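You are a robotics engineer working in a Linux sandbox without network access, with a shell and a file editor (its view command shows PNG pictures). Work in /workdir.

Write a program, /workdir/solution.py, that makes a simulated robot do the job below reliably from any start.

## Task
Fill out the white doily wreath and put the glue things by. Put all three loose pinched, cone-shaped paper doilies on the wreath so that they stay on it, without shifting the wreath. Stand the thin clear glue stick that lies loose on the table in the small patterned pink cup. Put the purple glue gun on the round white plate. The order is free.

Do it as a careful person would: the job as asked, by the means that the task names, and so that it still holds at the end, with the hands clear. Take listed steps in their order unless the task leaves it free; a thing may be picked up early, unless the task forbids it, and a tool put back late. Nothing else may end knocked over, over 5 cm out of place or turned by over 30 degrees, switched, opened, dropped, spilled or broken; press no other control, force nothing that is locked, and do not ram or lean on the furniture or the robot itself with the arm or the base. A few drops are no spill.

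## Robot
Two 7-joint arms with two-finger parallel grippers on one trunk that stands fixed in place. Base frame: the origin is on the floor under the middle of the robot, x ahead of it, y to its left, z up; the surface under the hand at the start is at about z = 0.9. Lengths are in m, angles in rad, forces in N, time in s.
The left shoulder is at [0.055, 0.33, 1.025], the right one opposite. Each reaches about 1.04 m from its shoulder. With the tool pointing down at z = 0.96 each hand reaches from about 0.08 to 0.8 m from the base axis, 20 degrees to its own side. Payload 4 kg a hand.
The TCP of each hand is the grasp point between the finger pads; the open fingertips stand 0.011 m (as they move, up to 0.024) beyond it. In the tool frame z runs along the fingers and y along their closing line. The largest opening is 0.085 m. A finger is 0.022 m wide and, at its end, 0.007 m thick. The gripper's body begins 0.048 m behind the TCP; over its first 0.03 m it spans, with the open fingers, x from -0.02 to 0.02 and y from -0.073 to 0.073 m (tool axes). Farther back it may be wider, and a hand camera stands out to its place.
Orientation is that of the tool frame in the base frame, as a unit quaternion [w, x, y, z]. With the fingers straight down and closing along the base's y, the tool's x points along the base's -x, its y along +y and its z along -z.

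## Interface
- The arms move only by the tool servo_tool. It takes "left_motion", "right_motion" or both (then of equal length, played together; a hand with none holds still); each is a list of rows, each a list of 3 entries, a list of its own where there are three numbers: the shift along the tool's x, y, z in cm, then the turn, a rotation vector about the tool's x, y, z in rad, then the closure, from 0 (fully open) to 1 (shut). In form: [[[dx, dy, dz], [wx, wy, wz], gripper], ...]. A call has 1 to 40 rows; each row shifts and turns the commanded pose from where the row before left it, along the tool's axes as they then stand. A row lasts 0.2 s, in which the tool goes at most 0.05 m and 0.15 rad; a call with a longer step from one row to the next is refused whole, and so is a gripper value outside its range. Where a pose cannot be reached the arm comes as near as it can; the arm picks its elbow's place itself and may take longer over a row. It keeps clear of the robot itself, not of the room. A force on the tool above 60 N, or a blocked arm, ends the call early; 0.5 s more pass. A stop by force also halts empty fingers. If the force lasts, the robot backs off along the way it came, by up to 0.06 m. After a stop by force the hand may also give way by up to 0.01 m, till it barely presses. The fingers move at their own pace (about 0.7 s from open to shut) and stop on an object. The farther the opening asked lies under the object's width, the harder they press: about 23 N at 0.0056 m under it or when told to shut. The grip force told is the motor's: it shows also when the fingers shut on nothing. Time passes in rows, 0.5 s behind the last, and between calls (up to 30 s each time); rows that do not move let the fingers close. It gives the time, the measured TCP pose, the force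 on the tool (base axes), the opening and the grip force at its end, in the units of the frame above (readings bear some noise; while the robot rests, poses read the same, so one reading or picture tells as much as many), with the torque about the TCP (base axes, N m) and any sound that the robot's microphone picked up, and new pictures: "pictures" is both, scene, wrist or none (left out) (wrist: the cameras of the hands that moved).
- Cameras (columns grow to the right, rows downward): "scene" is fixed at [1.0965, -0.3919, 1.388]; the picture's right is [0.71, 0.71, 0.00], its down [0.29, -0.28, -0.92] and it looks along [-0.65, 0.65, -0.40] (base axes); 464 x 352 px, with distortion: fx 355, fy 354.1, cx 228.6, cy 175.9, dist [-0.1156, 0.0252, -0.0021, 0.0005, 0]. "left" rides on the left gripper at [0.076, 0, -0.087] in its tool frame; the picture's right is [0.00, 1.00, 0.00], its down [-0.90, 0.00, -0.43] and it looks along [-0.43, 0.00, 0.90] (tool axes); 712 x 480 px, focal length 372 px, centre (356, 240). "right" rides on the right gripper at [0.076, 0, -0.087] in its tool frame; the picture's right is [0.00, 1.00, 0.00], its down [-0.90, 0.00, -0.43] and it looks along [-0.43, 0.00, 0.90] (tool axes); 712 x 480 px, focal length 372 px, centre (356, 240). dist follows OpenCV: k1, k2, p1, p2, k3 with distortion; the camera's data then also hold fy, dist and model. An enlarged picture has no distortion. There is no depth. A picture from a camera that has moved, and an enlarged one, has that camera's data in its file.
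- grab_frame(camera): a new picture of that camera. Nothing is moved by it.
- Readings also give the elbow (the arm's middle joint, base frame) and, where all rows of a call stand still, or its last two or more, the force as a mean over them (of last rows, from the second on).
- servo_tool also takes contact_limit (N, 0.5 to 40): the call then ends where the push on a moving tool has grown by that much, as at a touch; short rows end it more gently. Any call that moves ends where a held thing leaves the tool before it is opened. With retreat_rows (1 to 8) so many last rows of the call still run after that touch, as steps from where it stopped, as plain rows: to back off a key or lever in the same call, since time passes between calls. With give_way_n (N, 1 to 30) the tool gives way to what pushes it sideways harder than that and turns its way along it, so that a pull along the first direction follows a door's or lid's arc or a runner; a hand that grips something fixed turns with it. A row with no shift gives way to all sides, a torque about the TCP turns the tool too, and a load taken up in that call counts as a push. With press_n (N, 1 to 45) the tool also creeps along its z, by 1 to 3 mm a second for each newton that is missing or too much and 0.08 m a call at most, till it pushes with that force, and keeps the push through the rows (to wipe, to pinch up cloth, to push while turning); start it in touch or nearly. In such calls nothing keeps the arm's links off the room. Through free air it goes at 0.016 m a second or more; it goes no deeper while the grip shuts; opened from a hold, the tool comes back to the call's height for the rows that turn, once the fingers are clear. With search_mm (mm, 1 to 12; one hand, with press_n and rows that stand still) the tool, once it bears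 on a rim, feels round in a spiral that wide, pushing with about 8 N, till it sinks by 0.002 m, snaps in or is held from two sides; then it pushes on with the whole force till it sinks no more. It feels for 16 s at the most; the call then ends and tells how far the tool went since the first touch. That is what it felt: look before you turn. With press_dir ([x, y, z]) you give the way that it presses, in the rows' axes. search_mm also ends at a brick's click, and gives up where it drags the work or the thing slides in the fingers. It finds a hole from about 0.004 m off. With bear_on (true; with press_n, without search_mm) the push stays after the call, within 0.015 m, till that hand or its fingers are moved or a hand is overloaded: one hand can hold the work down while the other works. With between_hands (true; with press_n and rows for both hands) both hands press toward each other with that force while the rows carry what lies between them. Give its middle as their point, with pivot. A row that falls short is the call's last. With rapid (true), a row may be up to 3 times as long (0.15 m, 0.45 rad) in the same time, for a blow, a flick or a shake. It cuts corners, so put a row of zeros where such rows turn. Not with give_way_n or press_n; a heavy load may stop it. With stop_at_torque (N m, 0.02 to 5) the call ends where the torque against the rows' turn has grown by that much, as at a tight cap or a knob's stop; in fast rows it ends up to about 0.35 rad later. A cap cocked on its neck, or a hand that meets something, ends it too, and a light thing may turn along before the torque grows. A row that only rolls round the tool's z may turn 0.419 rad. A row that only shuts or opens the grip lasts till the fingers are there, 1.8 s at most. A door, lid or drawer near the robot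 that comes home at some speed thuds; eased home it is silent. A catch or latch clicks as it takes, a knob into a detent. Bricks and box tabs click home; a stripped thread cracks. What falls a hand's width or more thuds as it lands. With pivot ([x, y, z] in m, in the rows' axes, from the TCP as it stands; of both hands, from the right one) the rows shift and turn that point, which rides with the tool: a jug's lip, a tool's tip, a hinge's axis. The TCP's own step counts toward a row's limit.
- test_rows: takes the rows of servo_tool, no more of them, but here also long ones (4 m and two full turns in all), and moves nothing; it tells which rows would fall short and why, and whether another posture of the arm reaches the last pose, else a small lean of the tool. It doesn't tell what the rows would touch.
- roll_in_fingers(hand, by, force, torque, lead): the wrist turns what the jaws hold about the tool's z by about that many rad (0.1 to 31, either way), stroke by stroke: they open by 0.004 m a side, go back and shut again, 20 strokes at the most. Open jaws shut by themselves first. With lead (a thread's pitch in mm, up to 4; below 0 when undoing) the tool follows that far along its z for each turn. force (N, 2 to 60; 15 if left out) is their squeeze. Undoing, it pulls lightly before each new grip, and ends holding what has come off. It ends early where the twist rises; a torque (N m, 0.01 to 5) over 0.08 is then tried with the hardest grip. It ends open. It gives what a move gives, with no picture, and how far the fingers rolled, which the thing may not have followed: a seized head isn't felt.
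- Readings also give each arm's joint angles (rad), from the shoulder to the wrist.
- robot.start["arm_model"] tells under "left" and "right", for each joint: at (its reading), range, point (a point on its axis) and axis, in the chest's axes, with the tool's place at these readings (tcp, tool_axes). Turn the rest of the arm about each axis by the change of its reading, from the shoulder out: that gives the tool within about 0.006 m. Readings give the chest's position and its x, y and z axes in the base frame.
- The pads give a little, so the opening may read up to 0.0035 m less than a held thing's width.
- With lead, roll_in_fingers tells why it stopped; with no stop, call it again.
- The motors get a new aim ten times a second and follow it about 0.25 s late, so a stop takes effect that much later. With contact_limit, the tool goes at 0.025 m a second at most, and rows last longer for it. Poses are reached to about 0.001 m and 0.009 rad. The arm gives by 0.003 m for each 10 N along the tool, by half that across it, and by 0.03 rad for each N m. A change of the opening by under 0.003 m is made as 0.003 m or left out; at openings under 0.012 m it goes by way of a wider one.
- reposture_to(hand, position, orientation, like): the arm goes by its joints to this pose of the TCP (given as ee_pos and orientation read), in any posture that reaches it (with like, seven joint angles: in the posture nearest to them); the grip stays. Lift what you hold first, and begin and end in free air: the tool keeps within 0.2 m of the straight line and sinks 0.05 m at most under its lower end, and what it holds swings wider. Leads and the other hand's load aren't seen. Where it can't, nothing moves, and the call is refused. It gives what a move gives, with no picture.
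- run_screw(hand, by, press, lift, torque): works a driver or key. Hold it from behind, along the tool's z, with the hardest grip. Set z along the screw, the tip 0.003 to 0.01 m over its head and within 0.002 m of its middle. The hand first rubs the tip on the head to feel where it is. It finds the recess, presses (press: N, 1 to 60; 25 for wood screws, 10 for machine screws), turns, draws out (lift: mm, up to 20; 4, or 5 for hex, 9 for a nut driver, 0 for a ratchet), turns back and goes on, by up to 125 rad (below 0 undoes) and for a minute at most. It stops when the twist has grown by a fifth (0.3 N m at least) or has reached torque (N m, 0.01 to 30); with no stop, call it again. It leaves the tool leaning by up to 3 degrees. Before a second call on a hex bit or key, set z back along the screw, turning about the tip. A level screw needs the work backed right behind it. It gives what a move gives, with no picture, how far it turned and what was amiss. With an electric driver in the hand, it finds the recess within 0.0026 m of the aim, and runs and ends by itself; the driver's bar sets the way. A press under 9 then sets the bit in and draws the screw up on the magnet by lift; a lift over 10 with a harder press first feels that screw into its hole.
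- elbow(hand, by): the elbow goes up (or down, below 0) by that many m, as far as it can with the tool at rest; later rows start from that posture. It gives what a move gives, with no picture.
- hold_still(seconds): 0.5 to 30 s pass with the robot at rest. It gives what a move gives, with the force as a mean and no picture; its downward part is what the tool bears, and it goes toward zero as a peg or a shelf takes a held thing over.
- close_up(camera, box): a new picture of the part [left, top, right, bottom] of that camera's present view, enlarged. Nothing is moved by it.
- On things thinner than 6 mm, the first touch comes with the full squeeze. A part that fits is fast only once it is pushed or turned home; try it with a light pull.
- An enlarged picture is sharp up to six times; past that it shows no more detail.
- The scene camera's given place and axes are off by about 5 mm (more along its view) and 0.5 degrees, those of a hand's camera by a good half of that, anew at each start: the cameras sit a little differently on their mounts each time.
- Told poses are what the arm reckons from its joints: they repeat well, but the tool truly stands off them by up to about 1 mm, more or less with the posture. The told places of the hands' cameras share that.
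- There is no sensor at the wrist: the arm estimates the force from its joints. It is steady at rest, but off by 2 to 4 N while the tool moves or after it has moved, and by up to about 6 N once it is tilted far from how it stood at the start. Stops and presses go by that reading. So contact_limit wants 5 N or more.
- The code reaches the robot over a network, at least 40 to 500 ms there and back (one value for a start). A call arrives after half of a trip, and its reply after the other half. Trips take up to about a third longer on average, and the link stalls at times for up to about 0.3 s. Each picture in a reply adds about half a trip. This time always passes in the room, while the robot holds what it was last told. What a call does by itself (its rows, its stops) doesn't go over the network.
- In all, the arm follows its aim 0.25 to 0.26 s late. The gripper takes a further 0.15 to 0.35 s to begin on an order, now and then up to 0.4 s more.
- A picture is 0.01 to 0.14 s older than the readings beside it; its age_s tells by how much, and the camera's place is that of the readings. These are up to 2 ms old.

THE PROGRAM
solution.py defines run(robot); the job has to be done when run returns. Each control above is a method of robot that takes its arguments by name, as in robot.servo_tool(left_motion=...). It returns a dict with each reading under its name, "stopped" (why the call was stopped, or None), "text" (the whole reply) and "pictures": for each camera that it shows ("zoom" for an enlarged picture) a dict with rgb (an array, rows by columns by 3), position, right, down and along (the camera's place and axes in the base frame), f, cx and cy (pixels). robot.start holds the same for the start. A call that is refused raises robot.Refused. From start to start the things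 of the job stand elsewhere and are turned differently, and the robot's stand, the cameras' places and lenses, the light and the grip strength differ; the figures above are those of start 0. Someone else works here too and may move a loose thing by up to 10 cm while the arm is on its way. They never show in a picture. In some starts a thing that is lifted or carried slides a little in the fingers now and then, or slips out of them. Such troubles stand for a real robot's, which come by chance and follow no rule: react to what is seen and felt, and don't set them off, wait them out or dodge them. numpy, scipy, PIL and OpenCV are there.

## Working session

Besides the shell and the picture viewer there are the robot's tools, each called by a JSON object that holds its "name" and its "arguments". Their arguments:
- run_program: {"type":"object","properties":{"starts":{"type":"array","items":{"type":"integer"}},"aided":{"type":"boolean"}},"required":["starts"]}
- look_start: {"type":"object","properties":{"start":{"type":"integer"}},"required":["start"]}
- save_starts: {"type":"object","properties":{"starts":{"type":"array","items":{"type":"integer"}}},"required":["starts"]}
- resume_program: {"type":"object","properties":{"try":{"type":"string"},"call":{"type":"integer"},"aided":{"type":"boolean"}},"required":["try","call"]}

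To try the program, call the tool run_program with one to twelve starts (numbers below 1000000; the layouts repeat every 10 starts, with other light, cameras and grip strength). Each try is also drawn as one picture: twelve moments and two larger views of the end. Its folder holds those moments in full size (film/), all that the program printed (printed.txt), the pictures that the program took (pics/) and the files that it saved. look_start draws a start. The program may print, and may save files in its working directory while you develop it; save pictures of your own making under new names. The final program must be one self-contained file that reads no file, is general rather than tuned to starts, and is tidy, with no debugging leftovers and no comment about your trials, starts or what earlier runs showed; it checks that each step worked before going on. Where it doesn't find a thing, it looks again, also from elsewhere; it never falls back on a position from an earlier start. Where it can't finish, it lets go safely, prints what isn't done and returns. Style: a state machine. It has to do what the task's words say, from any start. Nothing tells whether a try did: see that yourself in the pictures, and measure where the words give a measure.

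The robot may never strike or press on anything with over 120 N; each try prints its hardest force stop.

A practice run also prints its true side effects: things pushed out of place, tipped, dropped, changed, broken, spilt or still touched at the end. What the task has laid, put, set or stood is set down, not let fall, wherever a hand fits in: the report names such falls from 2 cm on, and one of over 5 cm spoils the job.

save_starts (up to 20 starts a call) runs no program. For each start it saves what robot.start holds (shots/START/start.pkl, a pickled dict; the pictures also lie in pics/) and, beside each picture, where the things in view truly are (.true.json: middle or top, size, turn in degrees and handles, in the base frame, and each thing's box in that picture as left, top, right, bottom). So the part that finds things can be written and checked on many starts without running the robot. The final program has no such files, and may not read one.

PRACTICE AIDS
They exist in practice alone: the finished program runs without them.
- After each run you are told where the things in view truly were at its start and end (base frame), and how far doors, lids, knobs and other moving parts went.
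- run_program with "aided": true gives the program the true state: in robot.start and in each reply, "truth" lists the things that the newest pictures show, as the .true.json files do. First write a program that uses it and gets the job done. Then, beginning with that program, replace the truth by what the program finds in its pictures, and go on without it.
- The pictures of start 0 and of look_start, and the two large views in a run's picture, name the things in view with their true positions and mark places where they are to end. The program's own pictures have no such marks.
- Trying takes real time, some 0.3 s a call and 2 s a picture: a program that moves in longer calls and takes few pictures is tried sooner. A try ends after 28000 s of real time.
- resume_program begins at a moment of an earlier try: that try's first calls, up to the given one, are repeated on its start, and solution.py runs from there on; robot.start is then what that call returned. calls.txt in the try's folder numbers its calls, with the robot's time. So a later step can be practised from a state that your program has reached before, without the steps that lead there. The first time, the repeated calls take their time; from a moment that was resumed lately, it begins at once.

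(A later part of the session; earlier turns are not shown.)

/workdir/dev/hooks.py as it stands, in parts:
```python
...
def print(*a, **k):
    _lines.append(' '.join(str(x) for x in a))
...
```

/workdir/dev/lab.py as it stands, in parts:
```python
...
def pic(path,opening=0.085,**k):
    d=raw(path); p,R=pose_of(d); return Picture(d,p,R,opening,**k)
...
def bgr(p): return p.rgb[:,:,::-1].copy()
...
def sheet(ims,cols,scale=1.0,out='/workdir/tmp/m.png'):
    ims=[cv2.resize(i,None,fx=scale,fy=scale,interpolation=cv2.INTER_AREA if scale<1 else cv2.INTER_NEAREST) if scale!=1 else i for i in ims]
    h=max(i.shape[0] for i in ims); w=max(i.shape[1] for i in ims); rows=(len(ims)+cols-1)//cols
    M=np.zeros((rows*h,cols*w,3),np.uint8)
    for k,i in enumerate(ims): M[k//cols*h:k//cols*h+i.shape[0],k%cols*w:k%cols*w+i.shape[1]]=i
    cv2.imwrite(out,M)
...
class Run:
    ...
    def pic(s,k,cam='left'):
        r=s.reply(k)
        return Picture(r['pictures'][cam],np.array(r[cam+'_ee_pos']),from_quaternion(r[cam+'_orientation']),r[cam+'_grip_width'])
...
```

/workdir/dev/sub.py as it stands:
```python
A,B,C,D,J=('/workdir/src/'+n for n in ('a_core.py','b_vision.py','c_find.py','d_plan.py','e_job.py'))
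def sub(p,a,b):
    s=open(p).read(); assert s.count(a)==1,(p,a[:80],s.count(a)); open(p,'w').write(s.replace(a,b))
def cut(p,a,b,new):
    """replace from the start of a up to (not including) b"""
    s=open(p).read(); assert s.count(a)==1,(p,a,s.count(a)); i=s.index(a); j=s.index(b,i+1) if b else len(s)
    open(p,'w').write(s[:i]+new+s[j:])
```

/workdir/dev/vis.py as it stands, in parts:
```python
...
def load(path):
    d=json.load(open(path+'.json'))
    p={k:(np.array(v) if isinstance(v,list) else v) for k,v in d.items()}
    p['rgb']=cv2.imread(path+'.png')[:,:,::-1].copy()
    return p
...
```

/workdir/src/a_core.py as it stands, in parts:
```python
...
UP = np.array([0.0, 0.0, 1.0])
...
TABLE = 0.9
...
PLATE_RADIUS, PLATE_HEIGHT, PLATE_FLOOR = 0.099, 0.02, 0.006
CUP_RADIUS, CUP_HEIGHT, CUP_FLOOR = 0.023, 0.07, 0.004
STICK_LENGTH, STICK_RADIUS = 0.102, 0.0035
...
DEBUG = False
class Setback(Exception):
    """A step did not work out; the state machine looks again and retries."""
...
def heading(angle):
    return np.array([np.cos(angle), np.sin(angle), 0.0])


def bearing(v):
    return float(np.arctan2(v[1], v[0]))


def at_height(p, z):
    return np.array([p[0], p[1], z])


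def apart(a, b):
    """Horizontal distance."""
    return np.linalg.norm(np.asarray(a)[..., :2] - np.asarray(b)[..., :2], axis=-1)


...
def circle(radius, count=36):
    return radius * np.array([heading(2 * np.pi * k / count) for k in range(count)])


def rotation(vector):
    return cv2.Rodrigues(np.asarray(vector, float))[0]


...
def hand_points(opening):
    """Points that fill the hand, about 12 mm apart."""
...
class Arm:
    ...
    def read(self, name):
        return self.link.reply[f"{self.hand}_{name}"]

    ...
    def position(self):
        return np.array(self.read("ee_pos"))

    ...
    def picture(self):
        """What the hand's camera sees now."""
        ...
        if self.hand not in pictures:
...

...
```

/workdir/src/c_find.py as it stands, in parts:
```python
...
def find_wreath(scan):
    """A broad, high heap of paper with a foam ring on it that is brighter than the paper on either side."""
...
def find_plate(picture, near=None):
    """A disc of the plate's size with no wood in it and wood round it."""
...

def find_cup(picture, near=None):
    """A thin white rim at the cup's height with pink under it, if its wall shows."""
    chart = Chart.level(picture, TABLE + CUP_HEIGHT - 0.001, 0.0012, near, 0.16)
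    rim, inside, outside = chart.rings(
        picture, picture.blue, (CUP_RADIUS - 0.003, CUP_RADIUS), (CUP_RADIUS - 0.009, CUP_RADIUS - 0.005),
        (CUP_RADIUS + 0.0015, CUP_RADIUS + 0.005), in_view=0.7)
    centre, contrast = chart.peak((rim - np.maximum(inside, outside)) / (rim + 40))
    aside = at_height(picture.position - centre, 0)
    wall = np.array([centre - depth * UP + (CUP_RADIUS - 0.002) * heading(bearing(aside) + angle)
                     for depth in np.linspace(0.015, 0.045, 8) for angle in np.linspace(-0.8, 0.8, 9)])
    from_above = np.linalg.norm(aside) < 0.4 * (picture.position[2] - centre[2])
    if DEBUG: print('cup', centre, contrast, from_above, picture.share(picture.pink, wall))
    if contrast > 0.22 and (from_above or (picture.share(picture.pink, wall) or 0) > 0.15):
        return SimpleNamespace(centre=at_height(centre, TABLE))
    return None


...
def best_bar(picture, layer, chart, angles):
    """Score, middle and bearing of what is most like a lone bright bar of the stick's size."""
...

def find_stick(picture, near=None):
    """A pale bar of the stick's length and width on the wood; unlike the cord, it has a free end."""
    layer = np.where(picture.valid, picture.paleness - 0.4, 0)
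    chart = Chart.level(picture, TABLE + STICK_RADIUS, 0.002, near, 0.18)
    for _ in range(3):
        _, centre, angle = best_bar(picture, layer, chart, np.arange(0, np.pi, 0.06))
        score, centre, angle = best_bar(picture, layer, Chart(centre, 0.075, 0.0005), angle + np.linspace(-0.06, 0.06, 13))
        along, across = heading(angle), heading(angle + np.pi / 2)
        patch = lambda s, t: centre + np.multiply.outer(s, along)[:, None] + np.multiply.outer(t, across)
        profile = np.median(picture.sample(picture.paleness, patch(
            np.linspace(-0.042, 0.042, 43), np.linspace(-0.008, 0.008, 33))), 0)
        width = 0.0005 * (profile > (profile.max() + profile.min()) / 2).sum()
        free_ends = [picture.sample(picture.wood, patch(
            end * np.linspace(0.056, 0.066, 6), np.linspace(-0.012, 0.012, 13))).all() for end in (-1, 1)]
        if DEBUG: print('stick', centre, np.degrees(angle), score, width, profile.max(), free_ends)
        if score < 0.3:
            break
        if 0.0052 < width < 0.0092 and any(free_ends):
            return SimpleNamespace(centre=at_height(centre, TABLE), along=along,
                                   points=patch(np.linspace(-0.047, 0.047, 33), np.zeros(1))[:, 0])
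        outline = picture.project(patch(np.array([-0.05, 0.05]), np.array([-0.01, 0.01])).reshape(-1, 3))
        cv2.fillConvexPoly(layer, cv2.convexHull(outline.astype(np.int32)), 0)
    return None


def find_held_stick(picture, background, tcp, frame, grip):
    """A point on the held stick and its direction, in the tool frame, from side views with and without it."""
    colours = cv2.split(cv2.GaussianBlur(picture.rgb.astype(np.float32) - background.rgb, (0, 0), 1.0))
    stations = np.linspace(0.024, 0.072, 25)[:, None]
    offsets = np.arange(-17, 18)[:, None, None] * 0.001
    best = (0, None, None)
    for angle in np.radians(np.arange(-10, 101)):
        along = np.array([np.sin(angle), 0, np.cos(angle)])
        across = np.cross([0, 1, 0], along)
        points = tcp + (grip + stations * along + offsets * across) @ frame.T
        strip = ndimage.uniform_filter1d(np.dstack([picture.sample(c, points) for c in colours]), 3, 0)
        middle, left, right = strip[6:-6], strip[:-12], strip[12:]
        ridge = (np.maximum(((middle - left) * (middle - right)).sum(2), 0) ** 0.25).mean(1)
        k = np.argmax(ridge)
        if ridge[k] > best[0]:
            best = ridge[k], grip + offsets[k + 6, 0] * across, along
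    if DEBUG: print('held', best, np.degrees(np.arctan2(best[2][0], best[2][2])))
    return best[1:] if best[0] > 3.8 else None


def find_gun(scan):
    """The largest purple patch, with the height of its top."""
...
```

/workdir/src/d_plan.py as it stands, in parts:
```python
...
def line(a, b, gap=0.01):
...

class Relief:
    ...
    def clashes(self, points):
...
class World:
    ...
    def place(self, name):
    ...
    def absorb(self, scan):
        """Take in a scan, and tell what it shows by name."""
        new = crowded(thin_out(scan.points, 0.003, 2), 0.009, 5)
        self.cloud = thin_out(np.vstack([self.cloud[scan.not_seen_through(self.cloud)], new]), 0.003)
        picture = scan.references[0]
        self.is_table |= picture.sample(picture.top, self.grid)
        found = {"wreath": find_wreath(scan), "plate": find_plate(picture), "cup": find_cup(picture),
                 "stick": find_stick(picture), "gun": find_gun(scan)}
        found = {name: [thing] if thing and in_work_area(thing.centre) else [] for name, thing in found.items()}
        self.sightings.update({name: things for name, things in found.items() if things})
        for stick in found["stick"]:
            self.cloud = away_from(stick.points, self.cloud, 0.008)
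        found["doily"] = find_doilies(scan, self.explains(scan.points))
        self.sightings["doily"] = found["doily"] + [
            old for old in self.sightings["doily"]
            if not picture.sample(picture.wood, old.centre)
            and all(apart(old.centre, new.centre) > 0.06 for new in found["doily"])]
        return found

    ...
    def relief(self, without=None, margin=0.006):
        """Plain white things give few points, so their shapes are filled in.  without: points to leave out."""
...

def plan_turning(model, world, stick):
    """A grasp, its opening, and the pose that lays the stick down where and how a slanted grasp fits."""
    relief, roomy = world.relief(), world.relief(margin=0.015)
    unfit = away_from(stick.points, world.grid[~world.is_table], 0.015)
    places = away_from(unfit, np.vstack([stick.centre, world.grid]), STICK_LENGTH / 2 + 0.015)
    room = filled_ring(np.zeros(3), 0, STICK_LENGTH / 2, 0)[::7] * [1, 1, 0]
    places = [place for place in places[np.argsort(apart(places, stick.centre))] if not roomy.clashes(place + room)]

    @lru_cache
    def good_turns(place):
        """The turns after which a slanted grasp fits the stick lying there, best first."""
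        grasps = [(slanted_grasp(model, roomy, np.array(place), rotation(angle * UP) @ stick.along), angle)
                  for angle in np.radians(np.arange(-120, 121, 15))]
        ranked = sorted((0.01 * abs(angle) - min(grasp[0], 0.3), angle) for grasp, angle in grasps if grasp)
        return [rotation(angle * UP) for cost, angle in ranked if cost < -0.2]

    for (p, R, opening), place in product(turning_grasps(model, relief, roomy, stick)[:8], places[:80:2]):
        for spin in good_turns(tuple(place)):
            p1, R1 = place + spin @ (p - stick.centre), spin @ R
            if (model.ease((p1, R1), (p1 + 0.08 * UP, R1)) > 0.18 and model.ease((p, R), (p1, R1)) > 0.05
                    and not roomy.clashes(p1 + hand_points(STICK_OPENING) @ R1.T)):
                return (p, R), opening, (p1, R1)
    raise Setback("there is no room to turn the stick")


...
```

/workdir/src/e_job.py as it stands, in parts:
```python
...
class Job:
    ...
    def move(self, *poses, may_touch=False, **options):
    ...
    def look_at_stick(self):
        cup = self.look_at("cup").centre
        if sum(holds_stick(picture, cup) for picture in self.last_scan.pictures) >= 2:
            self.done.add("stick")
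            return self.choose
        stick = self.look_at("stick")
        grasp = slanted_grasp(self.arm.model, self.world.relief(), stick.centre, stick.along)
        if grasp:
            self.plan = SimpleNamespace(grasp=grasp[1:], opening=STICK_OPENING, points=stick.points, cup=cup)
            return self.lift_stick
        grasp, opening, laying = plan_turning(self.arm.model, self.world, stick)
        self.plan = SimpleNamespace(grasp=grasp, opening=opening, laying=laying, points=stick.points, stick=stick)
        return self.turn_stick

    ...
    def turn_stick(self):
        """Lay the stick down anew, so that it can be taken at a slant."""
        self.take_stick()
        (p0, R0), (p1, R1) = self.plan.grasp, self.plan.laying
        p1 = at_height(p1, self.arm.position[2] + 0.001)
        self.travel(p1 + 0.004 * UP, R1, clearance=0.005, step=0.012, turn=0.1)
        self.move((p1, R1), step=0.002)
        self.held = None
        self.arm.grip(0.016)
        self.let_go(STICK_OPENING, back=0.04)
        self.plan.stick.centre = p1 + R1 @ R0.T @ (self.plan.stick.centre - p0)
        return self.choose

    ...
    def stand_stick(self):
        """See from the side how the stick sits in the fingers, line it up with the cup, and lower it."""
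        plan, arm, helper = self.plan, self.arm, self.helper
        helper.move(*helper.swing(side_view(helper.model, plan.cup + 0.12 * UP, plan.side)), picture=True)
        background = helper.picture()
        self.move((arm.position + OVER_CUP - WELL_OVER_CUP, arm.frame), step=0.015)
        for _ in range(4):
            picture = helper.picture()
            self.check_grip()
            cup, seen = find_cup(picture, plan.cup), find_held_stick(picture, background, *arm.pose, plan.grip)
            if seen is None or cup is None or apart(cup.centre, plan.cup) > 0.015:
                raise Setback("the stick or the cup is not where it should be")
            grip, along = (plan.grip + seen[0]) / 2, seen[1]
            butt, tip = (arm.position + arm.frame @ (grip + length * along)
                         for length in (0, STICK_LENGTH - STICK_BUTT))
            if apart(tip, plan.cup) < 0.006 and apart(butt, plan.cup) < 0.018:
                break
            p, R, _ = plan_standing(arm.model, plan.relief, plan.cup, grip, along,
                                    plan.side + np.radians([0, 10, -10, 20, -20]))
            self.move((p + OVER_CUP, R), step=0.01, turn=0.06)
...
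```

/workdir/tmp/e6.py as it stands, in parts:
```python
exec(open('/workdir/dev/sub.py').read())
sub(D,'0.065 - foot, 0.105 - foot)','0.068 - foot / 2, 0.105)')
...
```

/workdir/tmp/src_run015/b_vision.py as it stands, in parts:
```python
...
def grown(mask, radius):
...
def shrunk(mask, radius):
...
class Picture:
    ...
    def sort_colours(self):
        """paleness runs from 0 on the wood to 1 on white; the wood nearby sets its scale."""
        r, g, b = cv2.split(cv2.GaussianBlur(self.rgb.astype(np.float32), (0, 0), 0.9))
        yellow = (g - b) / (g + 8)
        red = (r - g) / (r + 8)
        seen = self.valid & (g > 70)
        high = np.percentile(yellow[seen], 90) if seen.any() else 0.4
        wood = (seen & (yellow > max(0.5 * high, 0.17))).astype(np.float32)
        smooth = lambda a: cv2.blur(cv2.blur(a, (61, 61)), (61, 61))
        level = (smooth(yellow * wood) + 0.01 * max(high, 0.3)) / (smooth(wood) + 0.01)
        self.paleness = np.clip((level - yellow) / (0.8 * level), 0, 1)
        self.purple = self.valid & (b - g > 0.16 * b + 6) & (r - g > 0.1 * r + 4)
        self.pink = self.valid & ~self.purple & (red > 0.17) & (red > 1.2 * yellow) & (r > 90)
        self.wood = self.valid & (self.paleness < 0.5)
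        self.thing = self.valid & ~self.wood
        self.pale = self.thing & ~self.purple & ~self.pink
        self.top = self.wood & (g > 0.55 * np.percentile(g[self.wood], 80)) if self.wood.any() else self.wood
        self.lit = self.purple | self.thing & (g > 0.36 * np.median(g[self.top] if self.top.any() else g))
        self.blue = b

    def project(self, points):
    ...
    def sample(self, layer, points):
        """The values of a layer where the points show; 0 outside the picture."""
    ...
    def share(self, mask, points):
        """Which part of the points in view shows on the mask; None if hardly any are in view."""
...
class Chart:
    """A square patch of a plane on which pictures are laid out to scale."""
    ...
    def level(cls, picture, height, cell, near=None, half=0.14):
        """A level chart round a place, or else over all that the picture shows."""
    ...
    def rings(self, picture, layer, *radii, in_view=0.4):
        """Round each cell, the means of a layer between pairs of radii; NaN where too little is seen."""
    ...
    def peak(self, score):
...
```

View /workdir/tmp/m.png

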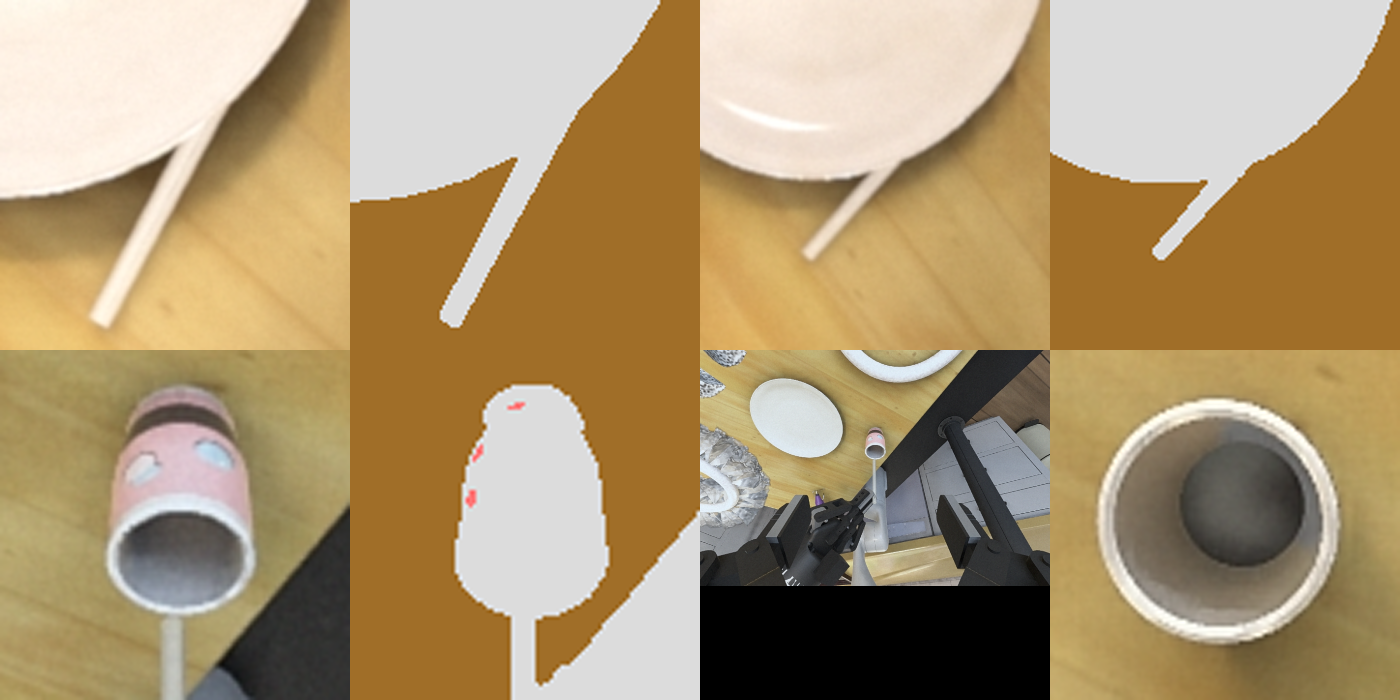

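```bash
cd /workdir && cat > tmp/y1.py <<'E'
exec(open('/workdir/dev/lab.py').read())
rows=[]
for d in sorted(glob.glob('/workdir/runs/01[1-6]_*')):
    if not os.path.exists(d+'/calls.pkl'): continue
    r=Run(os.path.basename(d)); cup=[np.array(x['top']) for c in r.calls[:18] if isinstance(c[2],dict) for x in c[2].get('truth') or [] if x['name']=='candle cup']
    if not cup: continue
    cup=at_height(cup[0],TABLE); ks=[k for k,c in enumerate(r.calls) if c[0]=='grab_frame' and c[1]['camera']=='right'][:1]
    for k,cam in [(9,'left')]+[(k,'right') for k in ks]:
        try: P=r.pic(k,cam)
        except Exception as e: continue
        R,G,B=cv2.split(cv2.GaussianBlur(P.rgb.astype(np.float32),(0,0),0.9)); c=cup+0.069*UP; aside=at_height(P.position-c,0)
        wall=np.array([c-dp*UP+0.021*heading(bearing(aside)+a) for dp in np.linspace(.015,.045,8) for a in np.linspace(-.8,.8,9)])
        rg=R/(G+1); gb=(G-B)/(G+8)
        chart=Chart.level(P,TABLE+CUP_HEIGHT-0.001,0.0012,cup,0.16)
        rim,i,o=chart.rings(P,P.blue,(.02,.023),(.014,.018),(.0245,.028),in_view=.7); ce,con=chart.peak((rim-np.maximum(i,o))/(rim+40))
        w=np.median(rg[P.top]); white=P.pale&(G>np.percentile(G[P.pale],80))
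        rows.append((cam=='right',np.linalg.norm(aside)/(P.position[2]-c[2]),con,apart(ce,cup),w,np.median(gb[P.top]),np.percentile(P.sample(rg,wall),65)/w,np.percentile(P.sample(gb,wall),35),np.median(rg[white])/w,np.median(gb[white]),P.share(P.pink,wall) or 0,np.median(G[P.top])))
rows=np.array(rows,float); print('oblique contrast err | wood r/g, yellow | wall r/g rel, yellow | white r/g rel, yellow | pink share, G')
for c in (0,1):
    a=rows[(rows[:,0]==c)&(rows[:,1]>0.3)][:,1:]; print('cam',c,len(a)); print(np.percentile(a,[0,5,50,95,100],axis=0).round(3))
E
python3 tmp/y1.py; ls shots | wc -l
```

```text
oblique contrast err | wood r/g, yellow | wall r/g rel, yellow | white r/g rel, yellow | pink share, G
cam 0 22
[[  0.369   0.328   0.      1.172   0.348   1.078   0.114   0.779   0.      0.    142.879]
 [  0.379   0.333   0.001   1.194   0.364   1.098   0.117   0.78    0.001   0.215 143.481]
 [  0.451   0.358   0.002   1.239   0.386   1.112   0.167   0.842   0.041   0.646 165.643]
 [  0.718   0.463   0.005   1.279   0.412   1.144   0.218   0.863   0.077   0.899 191.817]
 [  0.719   0.475   0.006   1.308   0.412   1.148   0.22    0.867   0.078   0.931 198.815]]
cam 1 35
[[  0.597   0.224   0.      1.113   0.332   0.926  -0.049   0.808  -0.009   0.014 131.146]
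 [  0.606   0.242   0.001   1.189   0.337   0.963  -0.028   0.814   0.001   0.192 140.999]
 [  0.854   0.317   0.003   1.22    0.379   1.058   0.035   0.842   0.046   0.667 170.062]
 [  0.86    0.359   0.006   1.277   0.405   1.13    0.145   0.873   0.087   0.822 191.385]
 [  0.864   0.373   0.006   1.311   0.425   1.132   0.175   0.875   0.088   0.875 201.944]]
20
```

```bash
cd /workdir && python3 - <<'E'
exec(open('/workdir/dev/sub.py').read())
# colour: pink relative to the wood
sub(B,'''        self.pink = self.valid & ~self.purple & (red > 0.17) & (red > 1.2 * yellow) & (r > 90)
        self.wood = self.valid & (self.paleness < 0.5)
        self.thing = self.valid & ~self.wood
''','''        self.wood = self.valid & (self.paleness < 0.5)
        self.thing = self.valid & ~self.wood
        blush = red - (red * wood).sum() / (wood.sum() + 1) + 0.15 * self.paleness
        self.pink = self.thing & ~self.purple & (blush > 0.1) & (r > 90)
''')
sub(B,'''"""paleness runs from 0 on the wood to 1 on white; the wood nearby sets its scale."""''','''"""paleness runs from 0 on the wood to 1 on white; the wood sets its scale and that of pink."""''')
cut(C,'def find_cup(','    aside = at_height(picture.position - centre, 0)','''def best_rim(picture, near=None, half=0.06):
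    """Middle and contrast of what is most like the cup's thin white rim."""
    chart = Chart.level(picture, TABLE + CUP_HEIGHT - 0.001, 0.0012, near, half)
    rim, inside, outside = chart.rings(
        picture, picture.blue, (CUP_RADIUS - 0.003, CUP_RADIUS), (CUP_RADIUS - 0.009, CUP_RADIUS - 0.005),
        (CUP_RADIUS + 0.0015, CUP_RADIUS + 0.005), in_view=0.7)
    return chart.peak((rim - np.maximum(inside, outside)) / (rim + 40))


def find_cup(picture):
    """Such a rim with pink under it, if the wall shows."""
    centre, contrast = best_rim(picture)
''')
sub(J,'''            cup, seen = find_cup(picture, plan.cup), find_held_stick(picture, background, *arm.pose, plan.grip)
            if seen is None or cup is None or apart(cup.centre, plan.cup) > 0.015:
''','''            rim, contrast = best_rim(picture, plan.cup)
            seen = find_held_stick(picture, background, *arm.pose, plan.grip)
            if DEBUG: print('   rim', rim - plan.cup, contrast)
            if seen is None or contrast < 0.12 or apart(rim, plan.cup) > 0.015:
''')
cut(C,'def find_stick(','def find_held_stick(','''def stick_on_line(picture, layer, centre, along):
    """The stick, if the bar there has its size and, unlike the cord, a free end.  layer is 0 where it may hide."""
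    lengthwise, crosswise = np.arange(-125, 126) * 0.001, np.arange(-24, 25) * 0.0005
    across = np.cross(UP, along)
    strip = picture.sample(layer, centre + np.multiply.outer(lengthwise, along)[:, None]
                           + np.multiply.outer(crosswise, across))
    runs, _ = ndimage.label(strip[:, 22:27].max(1) >= 0)
    run = np.nonzero(runs == runs[125])[0]
    core, flanks = strip[run, 24], strip[run][:, [8, -9]].max(1)
    clear = strip[run[(core > 0) & (flanks < 0)]]
    if runs[125] == 0 or len(run) < 90 or len(clear) < 20 or (flanks > 0).sum() > 40:
        return None
    profile = np.median(clear[:, 8:-8], 0)
    width = 0.0005 * (profile > (profile.max() + profile.min()) / 2).sum()
    middles = []
    for end, way in ((run[0], -1), (run[-1], 1)):
        if 16 <= end < 235:
            inside, beyond = strip[end - way * np.arange(2, 8), 24], strip[end + way * np.arange(4, 16)]
            too_long = (core > 0)[np.abs(run - end) > 112][:12].any()
            if (inside > 0).all() and (beyond <= 0).all() and (beyond < 0).mean() > 0.6 and not too_long:
                middles.append(lengthwise[end] - way * STICK_LENGTH / 2)
    if DEBUG: print('   bar', len(run), len(clear), width, middles)
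    if not (middles and 0.0052 < width < 0.0092):
        return None
    centre = centre + np.mean(middles) * along
    return SimpleNamespace(centre=at_height(centre, TABLE), along=along,
                           points=centre + np.outer(np.linspace(-0.047, 0.047, 33), along))


def find_stick(picture, plate):
    """A pale bar on the wood; part of it may lie under the rim of the plate."""
    def blank(outline):
        cv2.fillConvexPoly(layer, cv2.convexHull(picture.project(outline).round().astype(np.int32)), 0)

    layer = np.where(picture.valid, picture.paleness - 0.45, 0)
    if plate is not None:
        blank(plate + PLATE_HEIGHT * UP + circle(PLATE_RADIUS + 0.002))
        layer[picture.purple] = 0.5
    chart = Chart.level(picture, TABLE + STICK_RADIUS, 0.002)
    for _ in range(4):
        _, centre, angle = best_bar(picture, layer, chart, np.arange(0, np.pi, 0.06))
        score, centre, angle = best_bar(picture, layer, Chart(centre, 0.075, 0.0005), angle + np.linspace(-0.06, 0.06, 13))
        if DEBUG: print('stick', centre, np.degrees(angle), score)
        if score < 0.25:
            return None
        stick = stick_on_line(picture, layer, centre, heading(angle))
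        if stick:
            return stick
        blank(centre + circle(1, 8) * [0.055, 0.012, 0] @ rotation(-angle * UP))
    return None


''')
sub(D,'''        found = {"wreath": find_wreath(scan), "plate": find_plate(picture), "cup": find_cup(picture),
                 "stick": find_stick(picture), "gun": find_gun(scan)}
''','''        plate = find_plate(picture)
        found = {"wreath": find_wreath(scan), "plate": plate, "cup": find_cup(picture), "gun": find_gun(scan),
                 "stick": find_stick(picture, plate.centre if plate else self.place("plate"))}
''')
E
cat > tmp/y2.py <<'E'
exec(open('/workdir/dev/lab.py').read())
old={}; 
for f in ('a_core','b_vision','c_find'): exec(open(f'/workdir/tmp/src_run015/{f}.py').read(),old)
res=[]; part=int(sys.argv[1])
for d in sorted(glob.glob('/workdir/runs/01[2346]_*'))[part::2]:
    r=Run(os.path.basename(d)); name=os.path.basename(d); truth={}; plate=None; prev=None; n=0
    for k,(nm,kw,rep) in enumerate(r.calls):
        if not isinstance(rep,dict): continue
        for x in rep.get('truth') or []: truth[x['name']]=x
        first='left' in rep['pictures'] and nm=='servo_tool' and rep['left_grip_width']>0.08 and len(kw['left_motion'])>3 and rep['left_ee_pos'][2]>1.05
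        if not first or 'glue stick' not in truth: continue
        t=np.array(truth['glue stick']['centre']); lying=t[2]<0.91
        key=(lying,tuple(np.round(t,2)),tuple(np.round(rep['left_ee_pos'],2)))
        if not lying and (k*7)%5: continue
        if key in (prev or set()): continue
        prev=(prev or set())|{key}
        P=r.pic(k); pl=find_plate(P); plate=pl.centre if pl else plate
        a=heading(np.radians(truth['glue stick']['yaw'])); vis=lying and P.sample(P.valid,t+np.outer(np.linspace(-.06,.06,13),a)).all()
        out=[]
        for s in (old['find_stick'](P),find_stick(P,plate)):
            out.append(None if s is None else (float((s.centre-t)@a),float(np.cross(a,s.centre-t)[2]),float(np.degrees(np.arcsin(np.cross(a,s.along*np.sign(a@s.along))[2]))),s.centre))
        res.append((name,k,bool(vis),bool(lying),rep['left_ee_pos'][2],out))
pickle.dump(res,open(f'/workdir/tmp/y2_{part}.pkl','wb'))
E
cat > tmp/y3.py <<'E'
import pickle,numpy as np
np.set_printoptions(precision=4,suppress=True)
res=sum([pickle.load(open(f'/workdir/tmp/y2_{p}.pkl','rb')) for p in (0,1)],[])
print(len(res),'pictures',sum(r[2] for r in res),'with the stick in view')
for i,n in enumerate(('old','new')):
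    good=lambda r: r[3] and r[5][i] and np.hypot(*r[5][i][:2])<0.02
    e=np.array([r[5][i][:3] for r in res if good(r) and r[4]<1.11])
    print(n,'hits',sum(bool(good(r)) for r in res),'close err 50/95/100',np.percentile(np.abs(e),[50,95,100],axis=0).T.tolist().__repr__()[:0],np.percentile(np.abs(e),[50,95,100],axis=0).T.ravel())
    print('  missed',[(r[0],r[1]) for r in res if r[2] and not good(r)])
    print('  false',[(r[0],r[1],r[5][i][3][:2].round(2).tolist()) for r in res if r[5][i] and not good(r)])
E
export OMP_NUM_THREADS=1 OPENBLAS_NUM_THREADS=1; (timeout 560 python3 tmp/y2.py 0 & timeout 560 python3 tmp/y2.py 1; wait); python3 tmp/y3.py
```

```text
444 pictures 206 with the stick in view
old hits 209 close err 50/95/100  [0.0008 0.0024 0.0034 0.0011 0.0023 0.0039 0.3053 0.8009 1.4513]
  missed [('014_start4', 239), ('014_start4', 261), ('014_start4', 275), ('014_start4', 278), ('014_start6', 203), ('016_start14', 23), ('016_start14', 26), ('016_start14', 29), ('016_start14', 32), ('016_start14', 35), ('016_start14', 151), ('016_start14', 168), ('012_start14', 25), ('013_start19', 12), ('014_start7', 62), ('014_start7', 65), ('014_start7', 68), ('014_start7', 74), ('014_start7', 88), ('016_start9', 28), ('016_start9', 55)]
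  false [('012_start10', 130, [0.69, 0.28]), ('012_start8', 3, [0.58, -0.05]), ('013_start18', 90, [0.77, 0.03]), ('013_start22', 150, [0.39, 0.5]), ('014_start6', 122, [0.59, -0.05]), ('016_start35', 140, [0.39, 0.55]), ('013_start8', 3, [0.58, -0.05])]
new hits 219 close err 50/95/100  [0.0008 0.002  0.0029 0.0011 0.0022 0.0039 0.3053 0.8783 1.4513]
  missed [('014_start4', 261), ('014_start4', 278), ('014_start6', 50), ('014_start6', 53), ('014_start6', 59), ('014_start6', 203), ('014_start6', 299), ('016_start14', 35), ('016_start14', 151), ('016_start14', 168), ('014_start7', 62), ('014_start7', 65), ('014_start7', 68), ('014_start7', 74), ('014_start7', 88)]
  false [('012_start8', 165, [0.34, 0.45]), ('013_start22', 150, [0.39, 0.5]), ('013_start17', 155, [0.34, 0.55])]
```

```bash
cd /workdir && python3 - <<'E'
exec(open('/workdir/dev/sub.py').read())
sub(C,'layer = np.where(picture.valid, picture.paleness - 0.45, 0)','layer = np.where(picture.wood | picture.lit, picture.paleness - 0.45, 0)')
E
cat > tmp/y4.py <<'E'
exec(open('/workdir/dev/lab.py').read()); DEBUG=True
ims=[]
for name,k,c in (('012_start8',165,[.34,.45]),('013_start22',150,[.39,.5]),('013_start17',155,[.34,.55]),('016_start14',35,[.285,.146]),('016_start14',151,[.285,.146]),('016_start14',168,[.285,.146]),('014_start6',53,[.21,-.04]),('014_start6',59,[.21,-.04])):
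    r=Run(name); P=r.pic(k); DEBUG=False; pl=find_plate(P); DEBUG=True; print(name,k,pl)
    s=find_stick(P,pl.centre if pl else np.array([.38,.11,.9])); im=bgr(P)
    if s:
        for q in P.project(s.points[::4]).astype(int): cv2.circle(im,tuple(q.tolist()),1,(0,0,255),-1)
    u,v=P.project(at_height(c,.903)).astype(int); im=cv2.copyMakeBorder(im,80,80,80,80,0)[v:v+160,u:u+160]; ims.append(cv2.resize(im,(320,320),interpolation=cv2.INTER_CUBIC))
sheet(ims,4)
E
rm -f tmp/m.png; python3 tmp/y4.py | cut -c1-110 | grep -v '^stick.* 0\.2[0-9]*$'
```

```text
012_start8 165 namespace(centre=array([0.4282, 0.0601, 0.9   ]))
stick [0.3574 0.1946 0.9035] 90.52733163067008 0.6422502398490906
   bar 138 123 0.0055 []
stick [0.3394 0.3731 0.9035] 93.965078401455 0.61140376329422
   bar 152 135 0.0055 []
stick [0.3499 0.2864 0.9035] 99.69465635276325 0.49078720808029175
   bar 238 71 0.0055 []
stick [0.3387 0.4568 0.9035] 85.37071147449267 0.4727271497249603
   bar 150 67 0.0055 [np.float64(-0.007999999999999993)]
013_start22 150 namespace(centre=array([0.4781, 0.1105, 0.9   ]))
stick [0.4151 0.2444 0.9035] 90.52733163067008 0.7020488381385803
   bar 205 124 0.006 []
stick [0.4012 0.3802 0.9035] 96.82986737710912 0.6708623170852661
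   bar 207 156 0.006500000000000001 []
stick [0.3948 0.5007 0.9035] 89.95437383553924 0.6638057231903076
   bar 179 118 0.006 [np.float64(0.0020000000000000018)]
013_start17 155 namespace(centre=array([0.4308, 0.16  , 0.9   ]))
stick [0.3638 0.2955 0.9035] 91.67324722093173 0.6191767454147339
   bar 212 134 0.006 []
stick [0.3451 0.483  0.9035] 93.39212060632418 0.5681360363960266
   bar 180 163 0.006 []
stick [0.3558 0.3926 0.9035] 99.69465635276325 0.5144148468971252
   bar 244 79 0.006 []
stick [0.3422 0.5622 0.9035] 87.66254265501595 0.42294377088546753
   bar 159 62 0.006 [np.float64(-0.008999999999999994)]
016_start14 35 namespace(centre=array([0.3806, 0.1066, 0.9   ]))
stick [ 0.3856 -0.2626  0.9035] 37.81521447863433 0.5006210207939148
stick [0.5373 0.0127 0.9035] 168.44959176846203 0.4089581370353699
stick [0.623  0.1005 0.9035] 41.25296124941927 0.4085015654563904
stick [ 0.2193 -0.3609  0.9035] 0.0 0.3793557584285736
016_start14 151 namespace(centre=array([0.3823, 0.1078, 0.9   ]))
stick [ 0.3863 -0.1314  0.9035] 112.29972784564136 0.3619108498096466
stick [ 0.328  -0.0925  0.9035] 147.82311114375239 0.35676857829093933
stick [ 0.2563 -0.0965  0.9035] 6.302535746439055 0.3776223659515381
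stick [ 0.2588 -0.0781  0.9035] 17.188733853924695 0.39891910552978516
016_start14 168 namespace(centre=array([0.3793, 0.1092, 0.9   ]))
stick [0.3007 0.2462 0.9035] 91.67324722093171 0.7145568132400513
   bar 251 131 0.006 []
stick [ 0.3443 -0.1007  0.9035] 137.50987083139756 0.3231586515903473
stick [ 0.277  -0.0923  0.9035] 173.0332541295086 0.381023108959198
stick [ 0.3639 -0.0978  0.9035] 140.37465980705167 0.38212111592292786
014_start6 53 namespace(centre=array([0.4275, 0.0591, 0.9   ]))
stick [ 0.21   -0.043   0.9035] 53.28507494716656 0.8315786123275757
   bar 178 78 0.0075 [np.float64(0.0010000000000000078)]
014_start6 59 namespace(centre=array([0.4277, 0.0584, 0.9   ]))
stick [ 0.2099 -0.043   0.9035] 53.28507494716656 0.6659960150718689
stick [ 0.262  -0.1788  0.9035] 67.60901982543714 0.336168497800827
stick [ 0.2409 -0.188   0.9035] 63.025357464390545 0.48610758781433105
stick [ 0.3204 -0.138   0.9035] 31.51267873219528 0.38765305280685425
```

View /workdir/tmp/m.png

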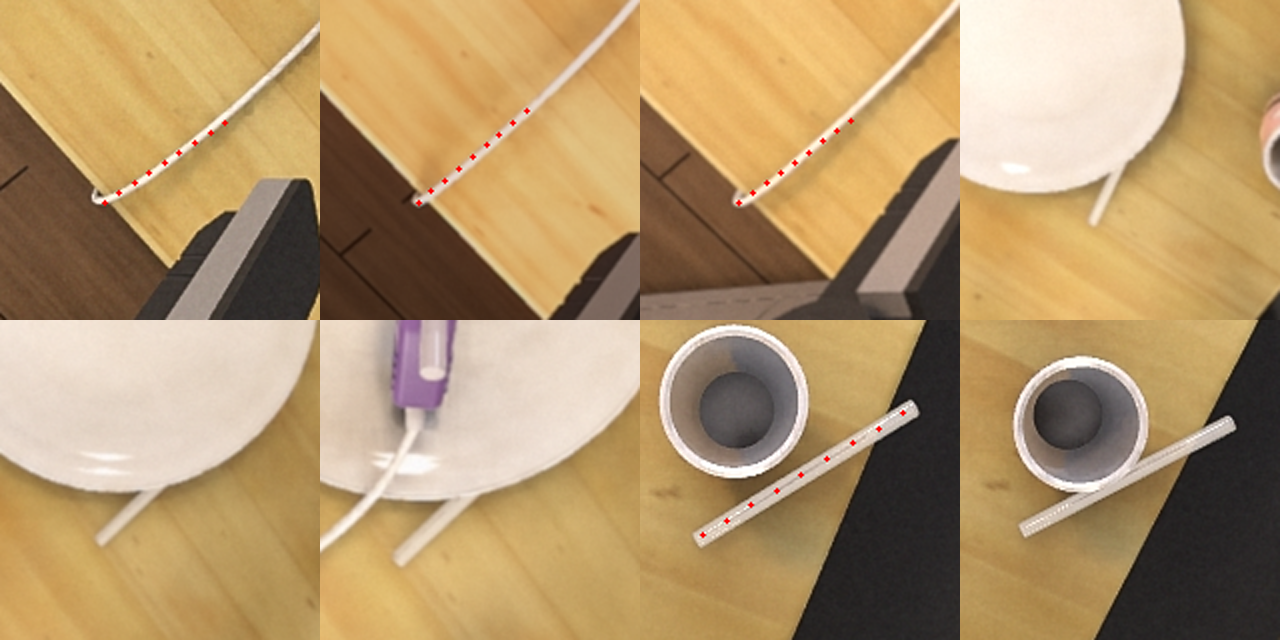

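```bash
cd /workdir && python3 - <<'E'
exec(open('/workdir/dev/sub.py').read())
cut(C,'def find_stick(','def find_held_stick(','''def find_stick(picture, plate):
    """A thin pale bar on the wood; part of it may lie under the rim of the plate."""
    def blank(image, outline):
        cv2.fillConvexPoly(image, cv2.convexHull(picture.project(outline).round().astype(np.int32)), 0)

    layer = np.where(picture.wood | picture.lit, picture.paleness - 0.45, 0)
    if plate is not None:
        blank(layer, plate + PLATE_HEIGHT * UP + circle(PLATE_RADIUS + 0.002))
        layer[picture.purple] = 0.5
    reach = 0.008 * picture.K[0, 0] / (picture.position[2] - TABLE)
    thin = layer * ~grown(shrunk(layer > 0, reach), reach + 2)
    chart = Chart.level(picture, TABLE + STICK_RADIUS, 0.002)
    for _ in range(4):
        _, centre, angle = best_bar(picture, thin, chart, np.arange(0, np.pi, 0.06))
        score, centre, angle = best_bar(picture, thin, Chart(centre, 0.075, 0.0005), angle + np.linspace(-0.06, 0.06, 13))
        if DEBUG: print('stick', centre, np.degrees(angle), score)
        if score < 0.2:
            return None
        stick = stick_on_line(picture, layer, centre, heading(angle))
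        if stick:
            return stick
        blank(thin, centre + circle(1, 8) * [0.055, 0.012, 0] @ rotation(-angle * UP))
    return None


''')
sub(D,'''def plan_turning(model, world, stick):
    """A grasp, its opening, and the pose that lays the stick down where and how a slanted grasp fits."""
''','''def way_out(relief, stick, hand):
    """The shortest slide that frees the stick from what overhangs it, and takes the hand into nothing."""
    for length, direction in product(np.arange(0, 0.1, 0.006), circle(1, 16)):
        rubs = np.array([[relief.clashes(points + shift) for points in (stick.points, hand)]
                         for shift in line(np.zeros(3), length * direction, 0.005)])
        if rubs[-1, 0] == 0 and np.diff(rubs, axis=0).max() <= 0:
            return length * direction
    return np.zeros(3)


def plan_turning(model, world, stick):
    """A grasp, its opening, the way out, and a pose that lays the stick down so that a slanted grasp fits."""
''')
sub(D,'''                return (p, R), opening, (p1, R1)
    raise Setback("there is no room''','''                return (p, R), opening, way_out(relief, stick, p + hand_points(0.008) @ R.T), (p1, R1)
    raise Setback("there is no room''')
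sub(J,'''        grasp, opening, laying = plan_turning(self.arm.model, self.world, stick)
        self.plan = SimpleNamespace(grasp=grasp, opening=opening, laying=laying, points=stick.points, stick=stick)
''','''        grasp, opening, slide, laying = plan_turning(self.arm.model, self.world, stick)
        self.plan = SimpleNamespace(grasp=grasp, opening=opening, slide=slide, laying=laying,
                                    points=stick.points, stick=stick)
''')
sub(J,'''        p1 = at_height(p1, self.arm.position[2] + 0.001)
''','''        p1 = at_height(p1, self.arm.position[2] + 0.001)
        self.move((at_height(p0 + self.plan.slide, p1[2]), R0), step=0.008)
''')
E
export OMP_NUM_THREADS=1 OPENBLAS_NUM_THREADS=1; (timeout 560 python3 tmp/y2.py 0 & timeout 560 python3 tmp/y2.py 1; wait); python3 tmp/y3.py | tail -3
```

```text
new hits 229 close err 50/95/100  [0.0008 0.002  0.0029 0.0011 0.0022 0.0039 0.3053 0.8783 2.0242]
  missed [('014_start4', 261), ('014_start4', 278), ('014_start6', 59), ('014_start6', 203), ('014_start7', 62), ('014_start7', 65), ('014_start7', 68), ('014_start7', 74), ('014_start7', 88)]
  false [('012_start8', 165, [0.34, 0.45]), ('013_start17', 155, [0.34, 0.55])]
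```

```bash
cd /workdir && ls && ls dev tmp | head -150 && wc -l src/*
```

```text
dev
pics
runs
shots
solution.py
src
start0
tmp
dev:
base.py
brief.sh
build.py
drop.py
e1.py
e2.py
ends.py
fake.py
hooks.py
lab.py
mont.py
sub.py
t.py
vis.py

tmp:
X.npy
doil.npy
e1.py
e10.py
e11.py
e2.py
e3.py
e4.py
e5.py
e6.py
e7.py
e8.py
e9.py
m.png
m2.png
m3.png
o1.txt
o2.txt
solution_run015.py
src_run015
t1.py
t2.py
t3.py
t4.py
t5.py
t6.py
t7.py
t8.py
u1.py
u2.py
u3.py
u4.py
u5.py
u6.py
u7.py
u8.py
v1.py
v10.py
v11.py
v12.py
v13.py
v2.py
v3.py
v4.py
v5.py
v6.py
v7.py
v8.py
v9.py
w1.py
w10.py
w11.py
w12.py
w13.py
w2.py
w3.py
w4.py
w5.py
w6.py
w7.py
w8.py
w9.py
world_013_start13.pkl
world_013_start17.pkl
world_013_start19.pkl
world_013_start20.pkl
world_013_start22.pkl
world_013_start8.pkl
world_014_start4.pkl
world_014_start6.pkl
wr.pkl
x.pkl
x1.py
x2.pkl
x2.py
x3.py
x4.pkl
x4.py
x5.py
x6.py
x7.py
x8.py
x9.py
y1.py
y2.py
y2_0.pkl
y2_1.pkl
y3.py
y4.py
  363 src/a_core.py
  239 src/b_vision.py
  239 src/c_find.py
  343 src/d_plan.py
  382 src/e_job.py
 1566 total
```

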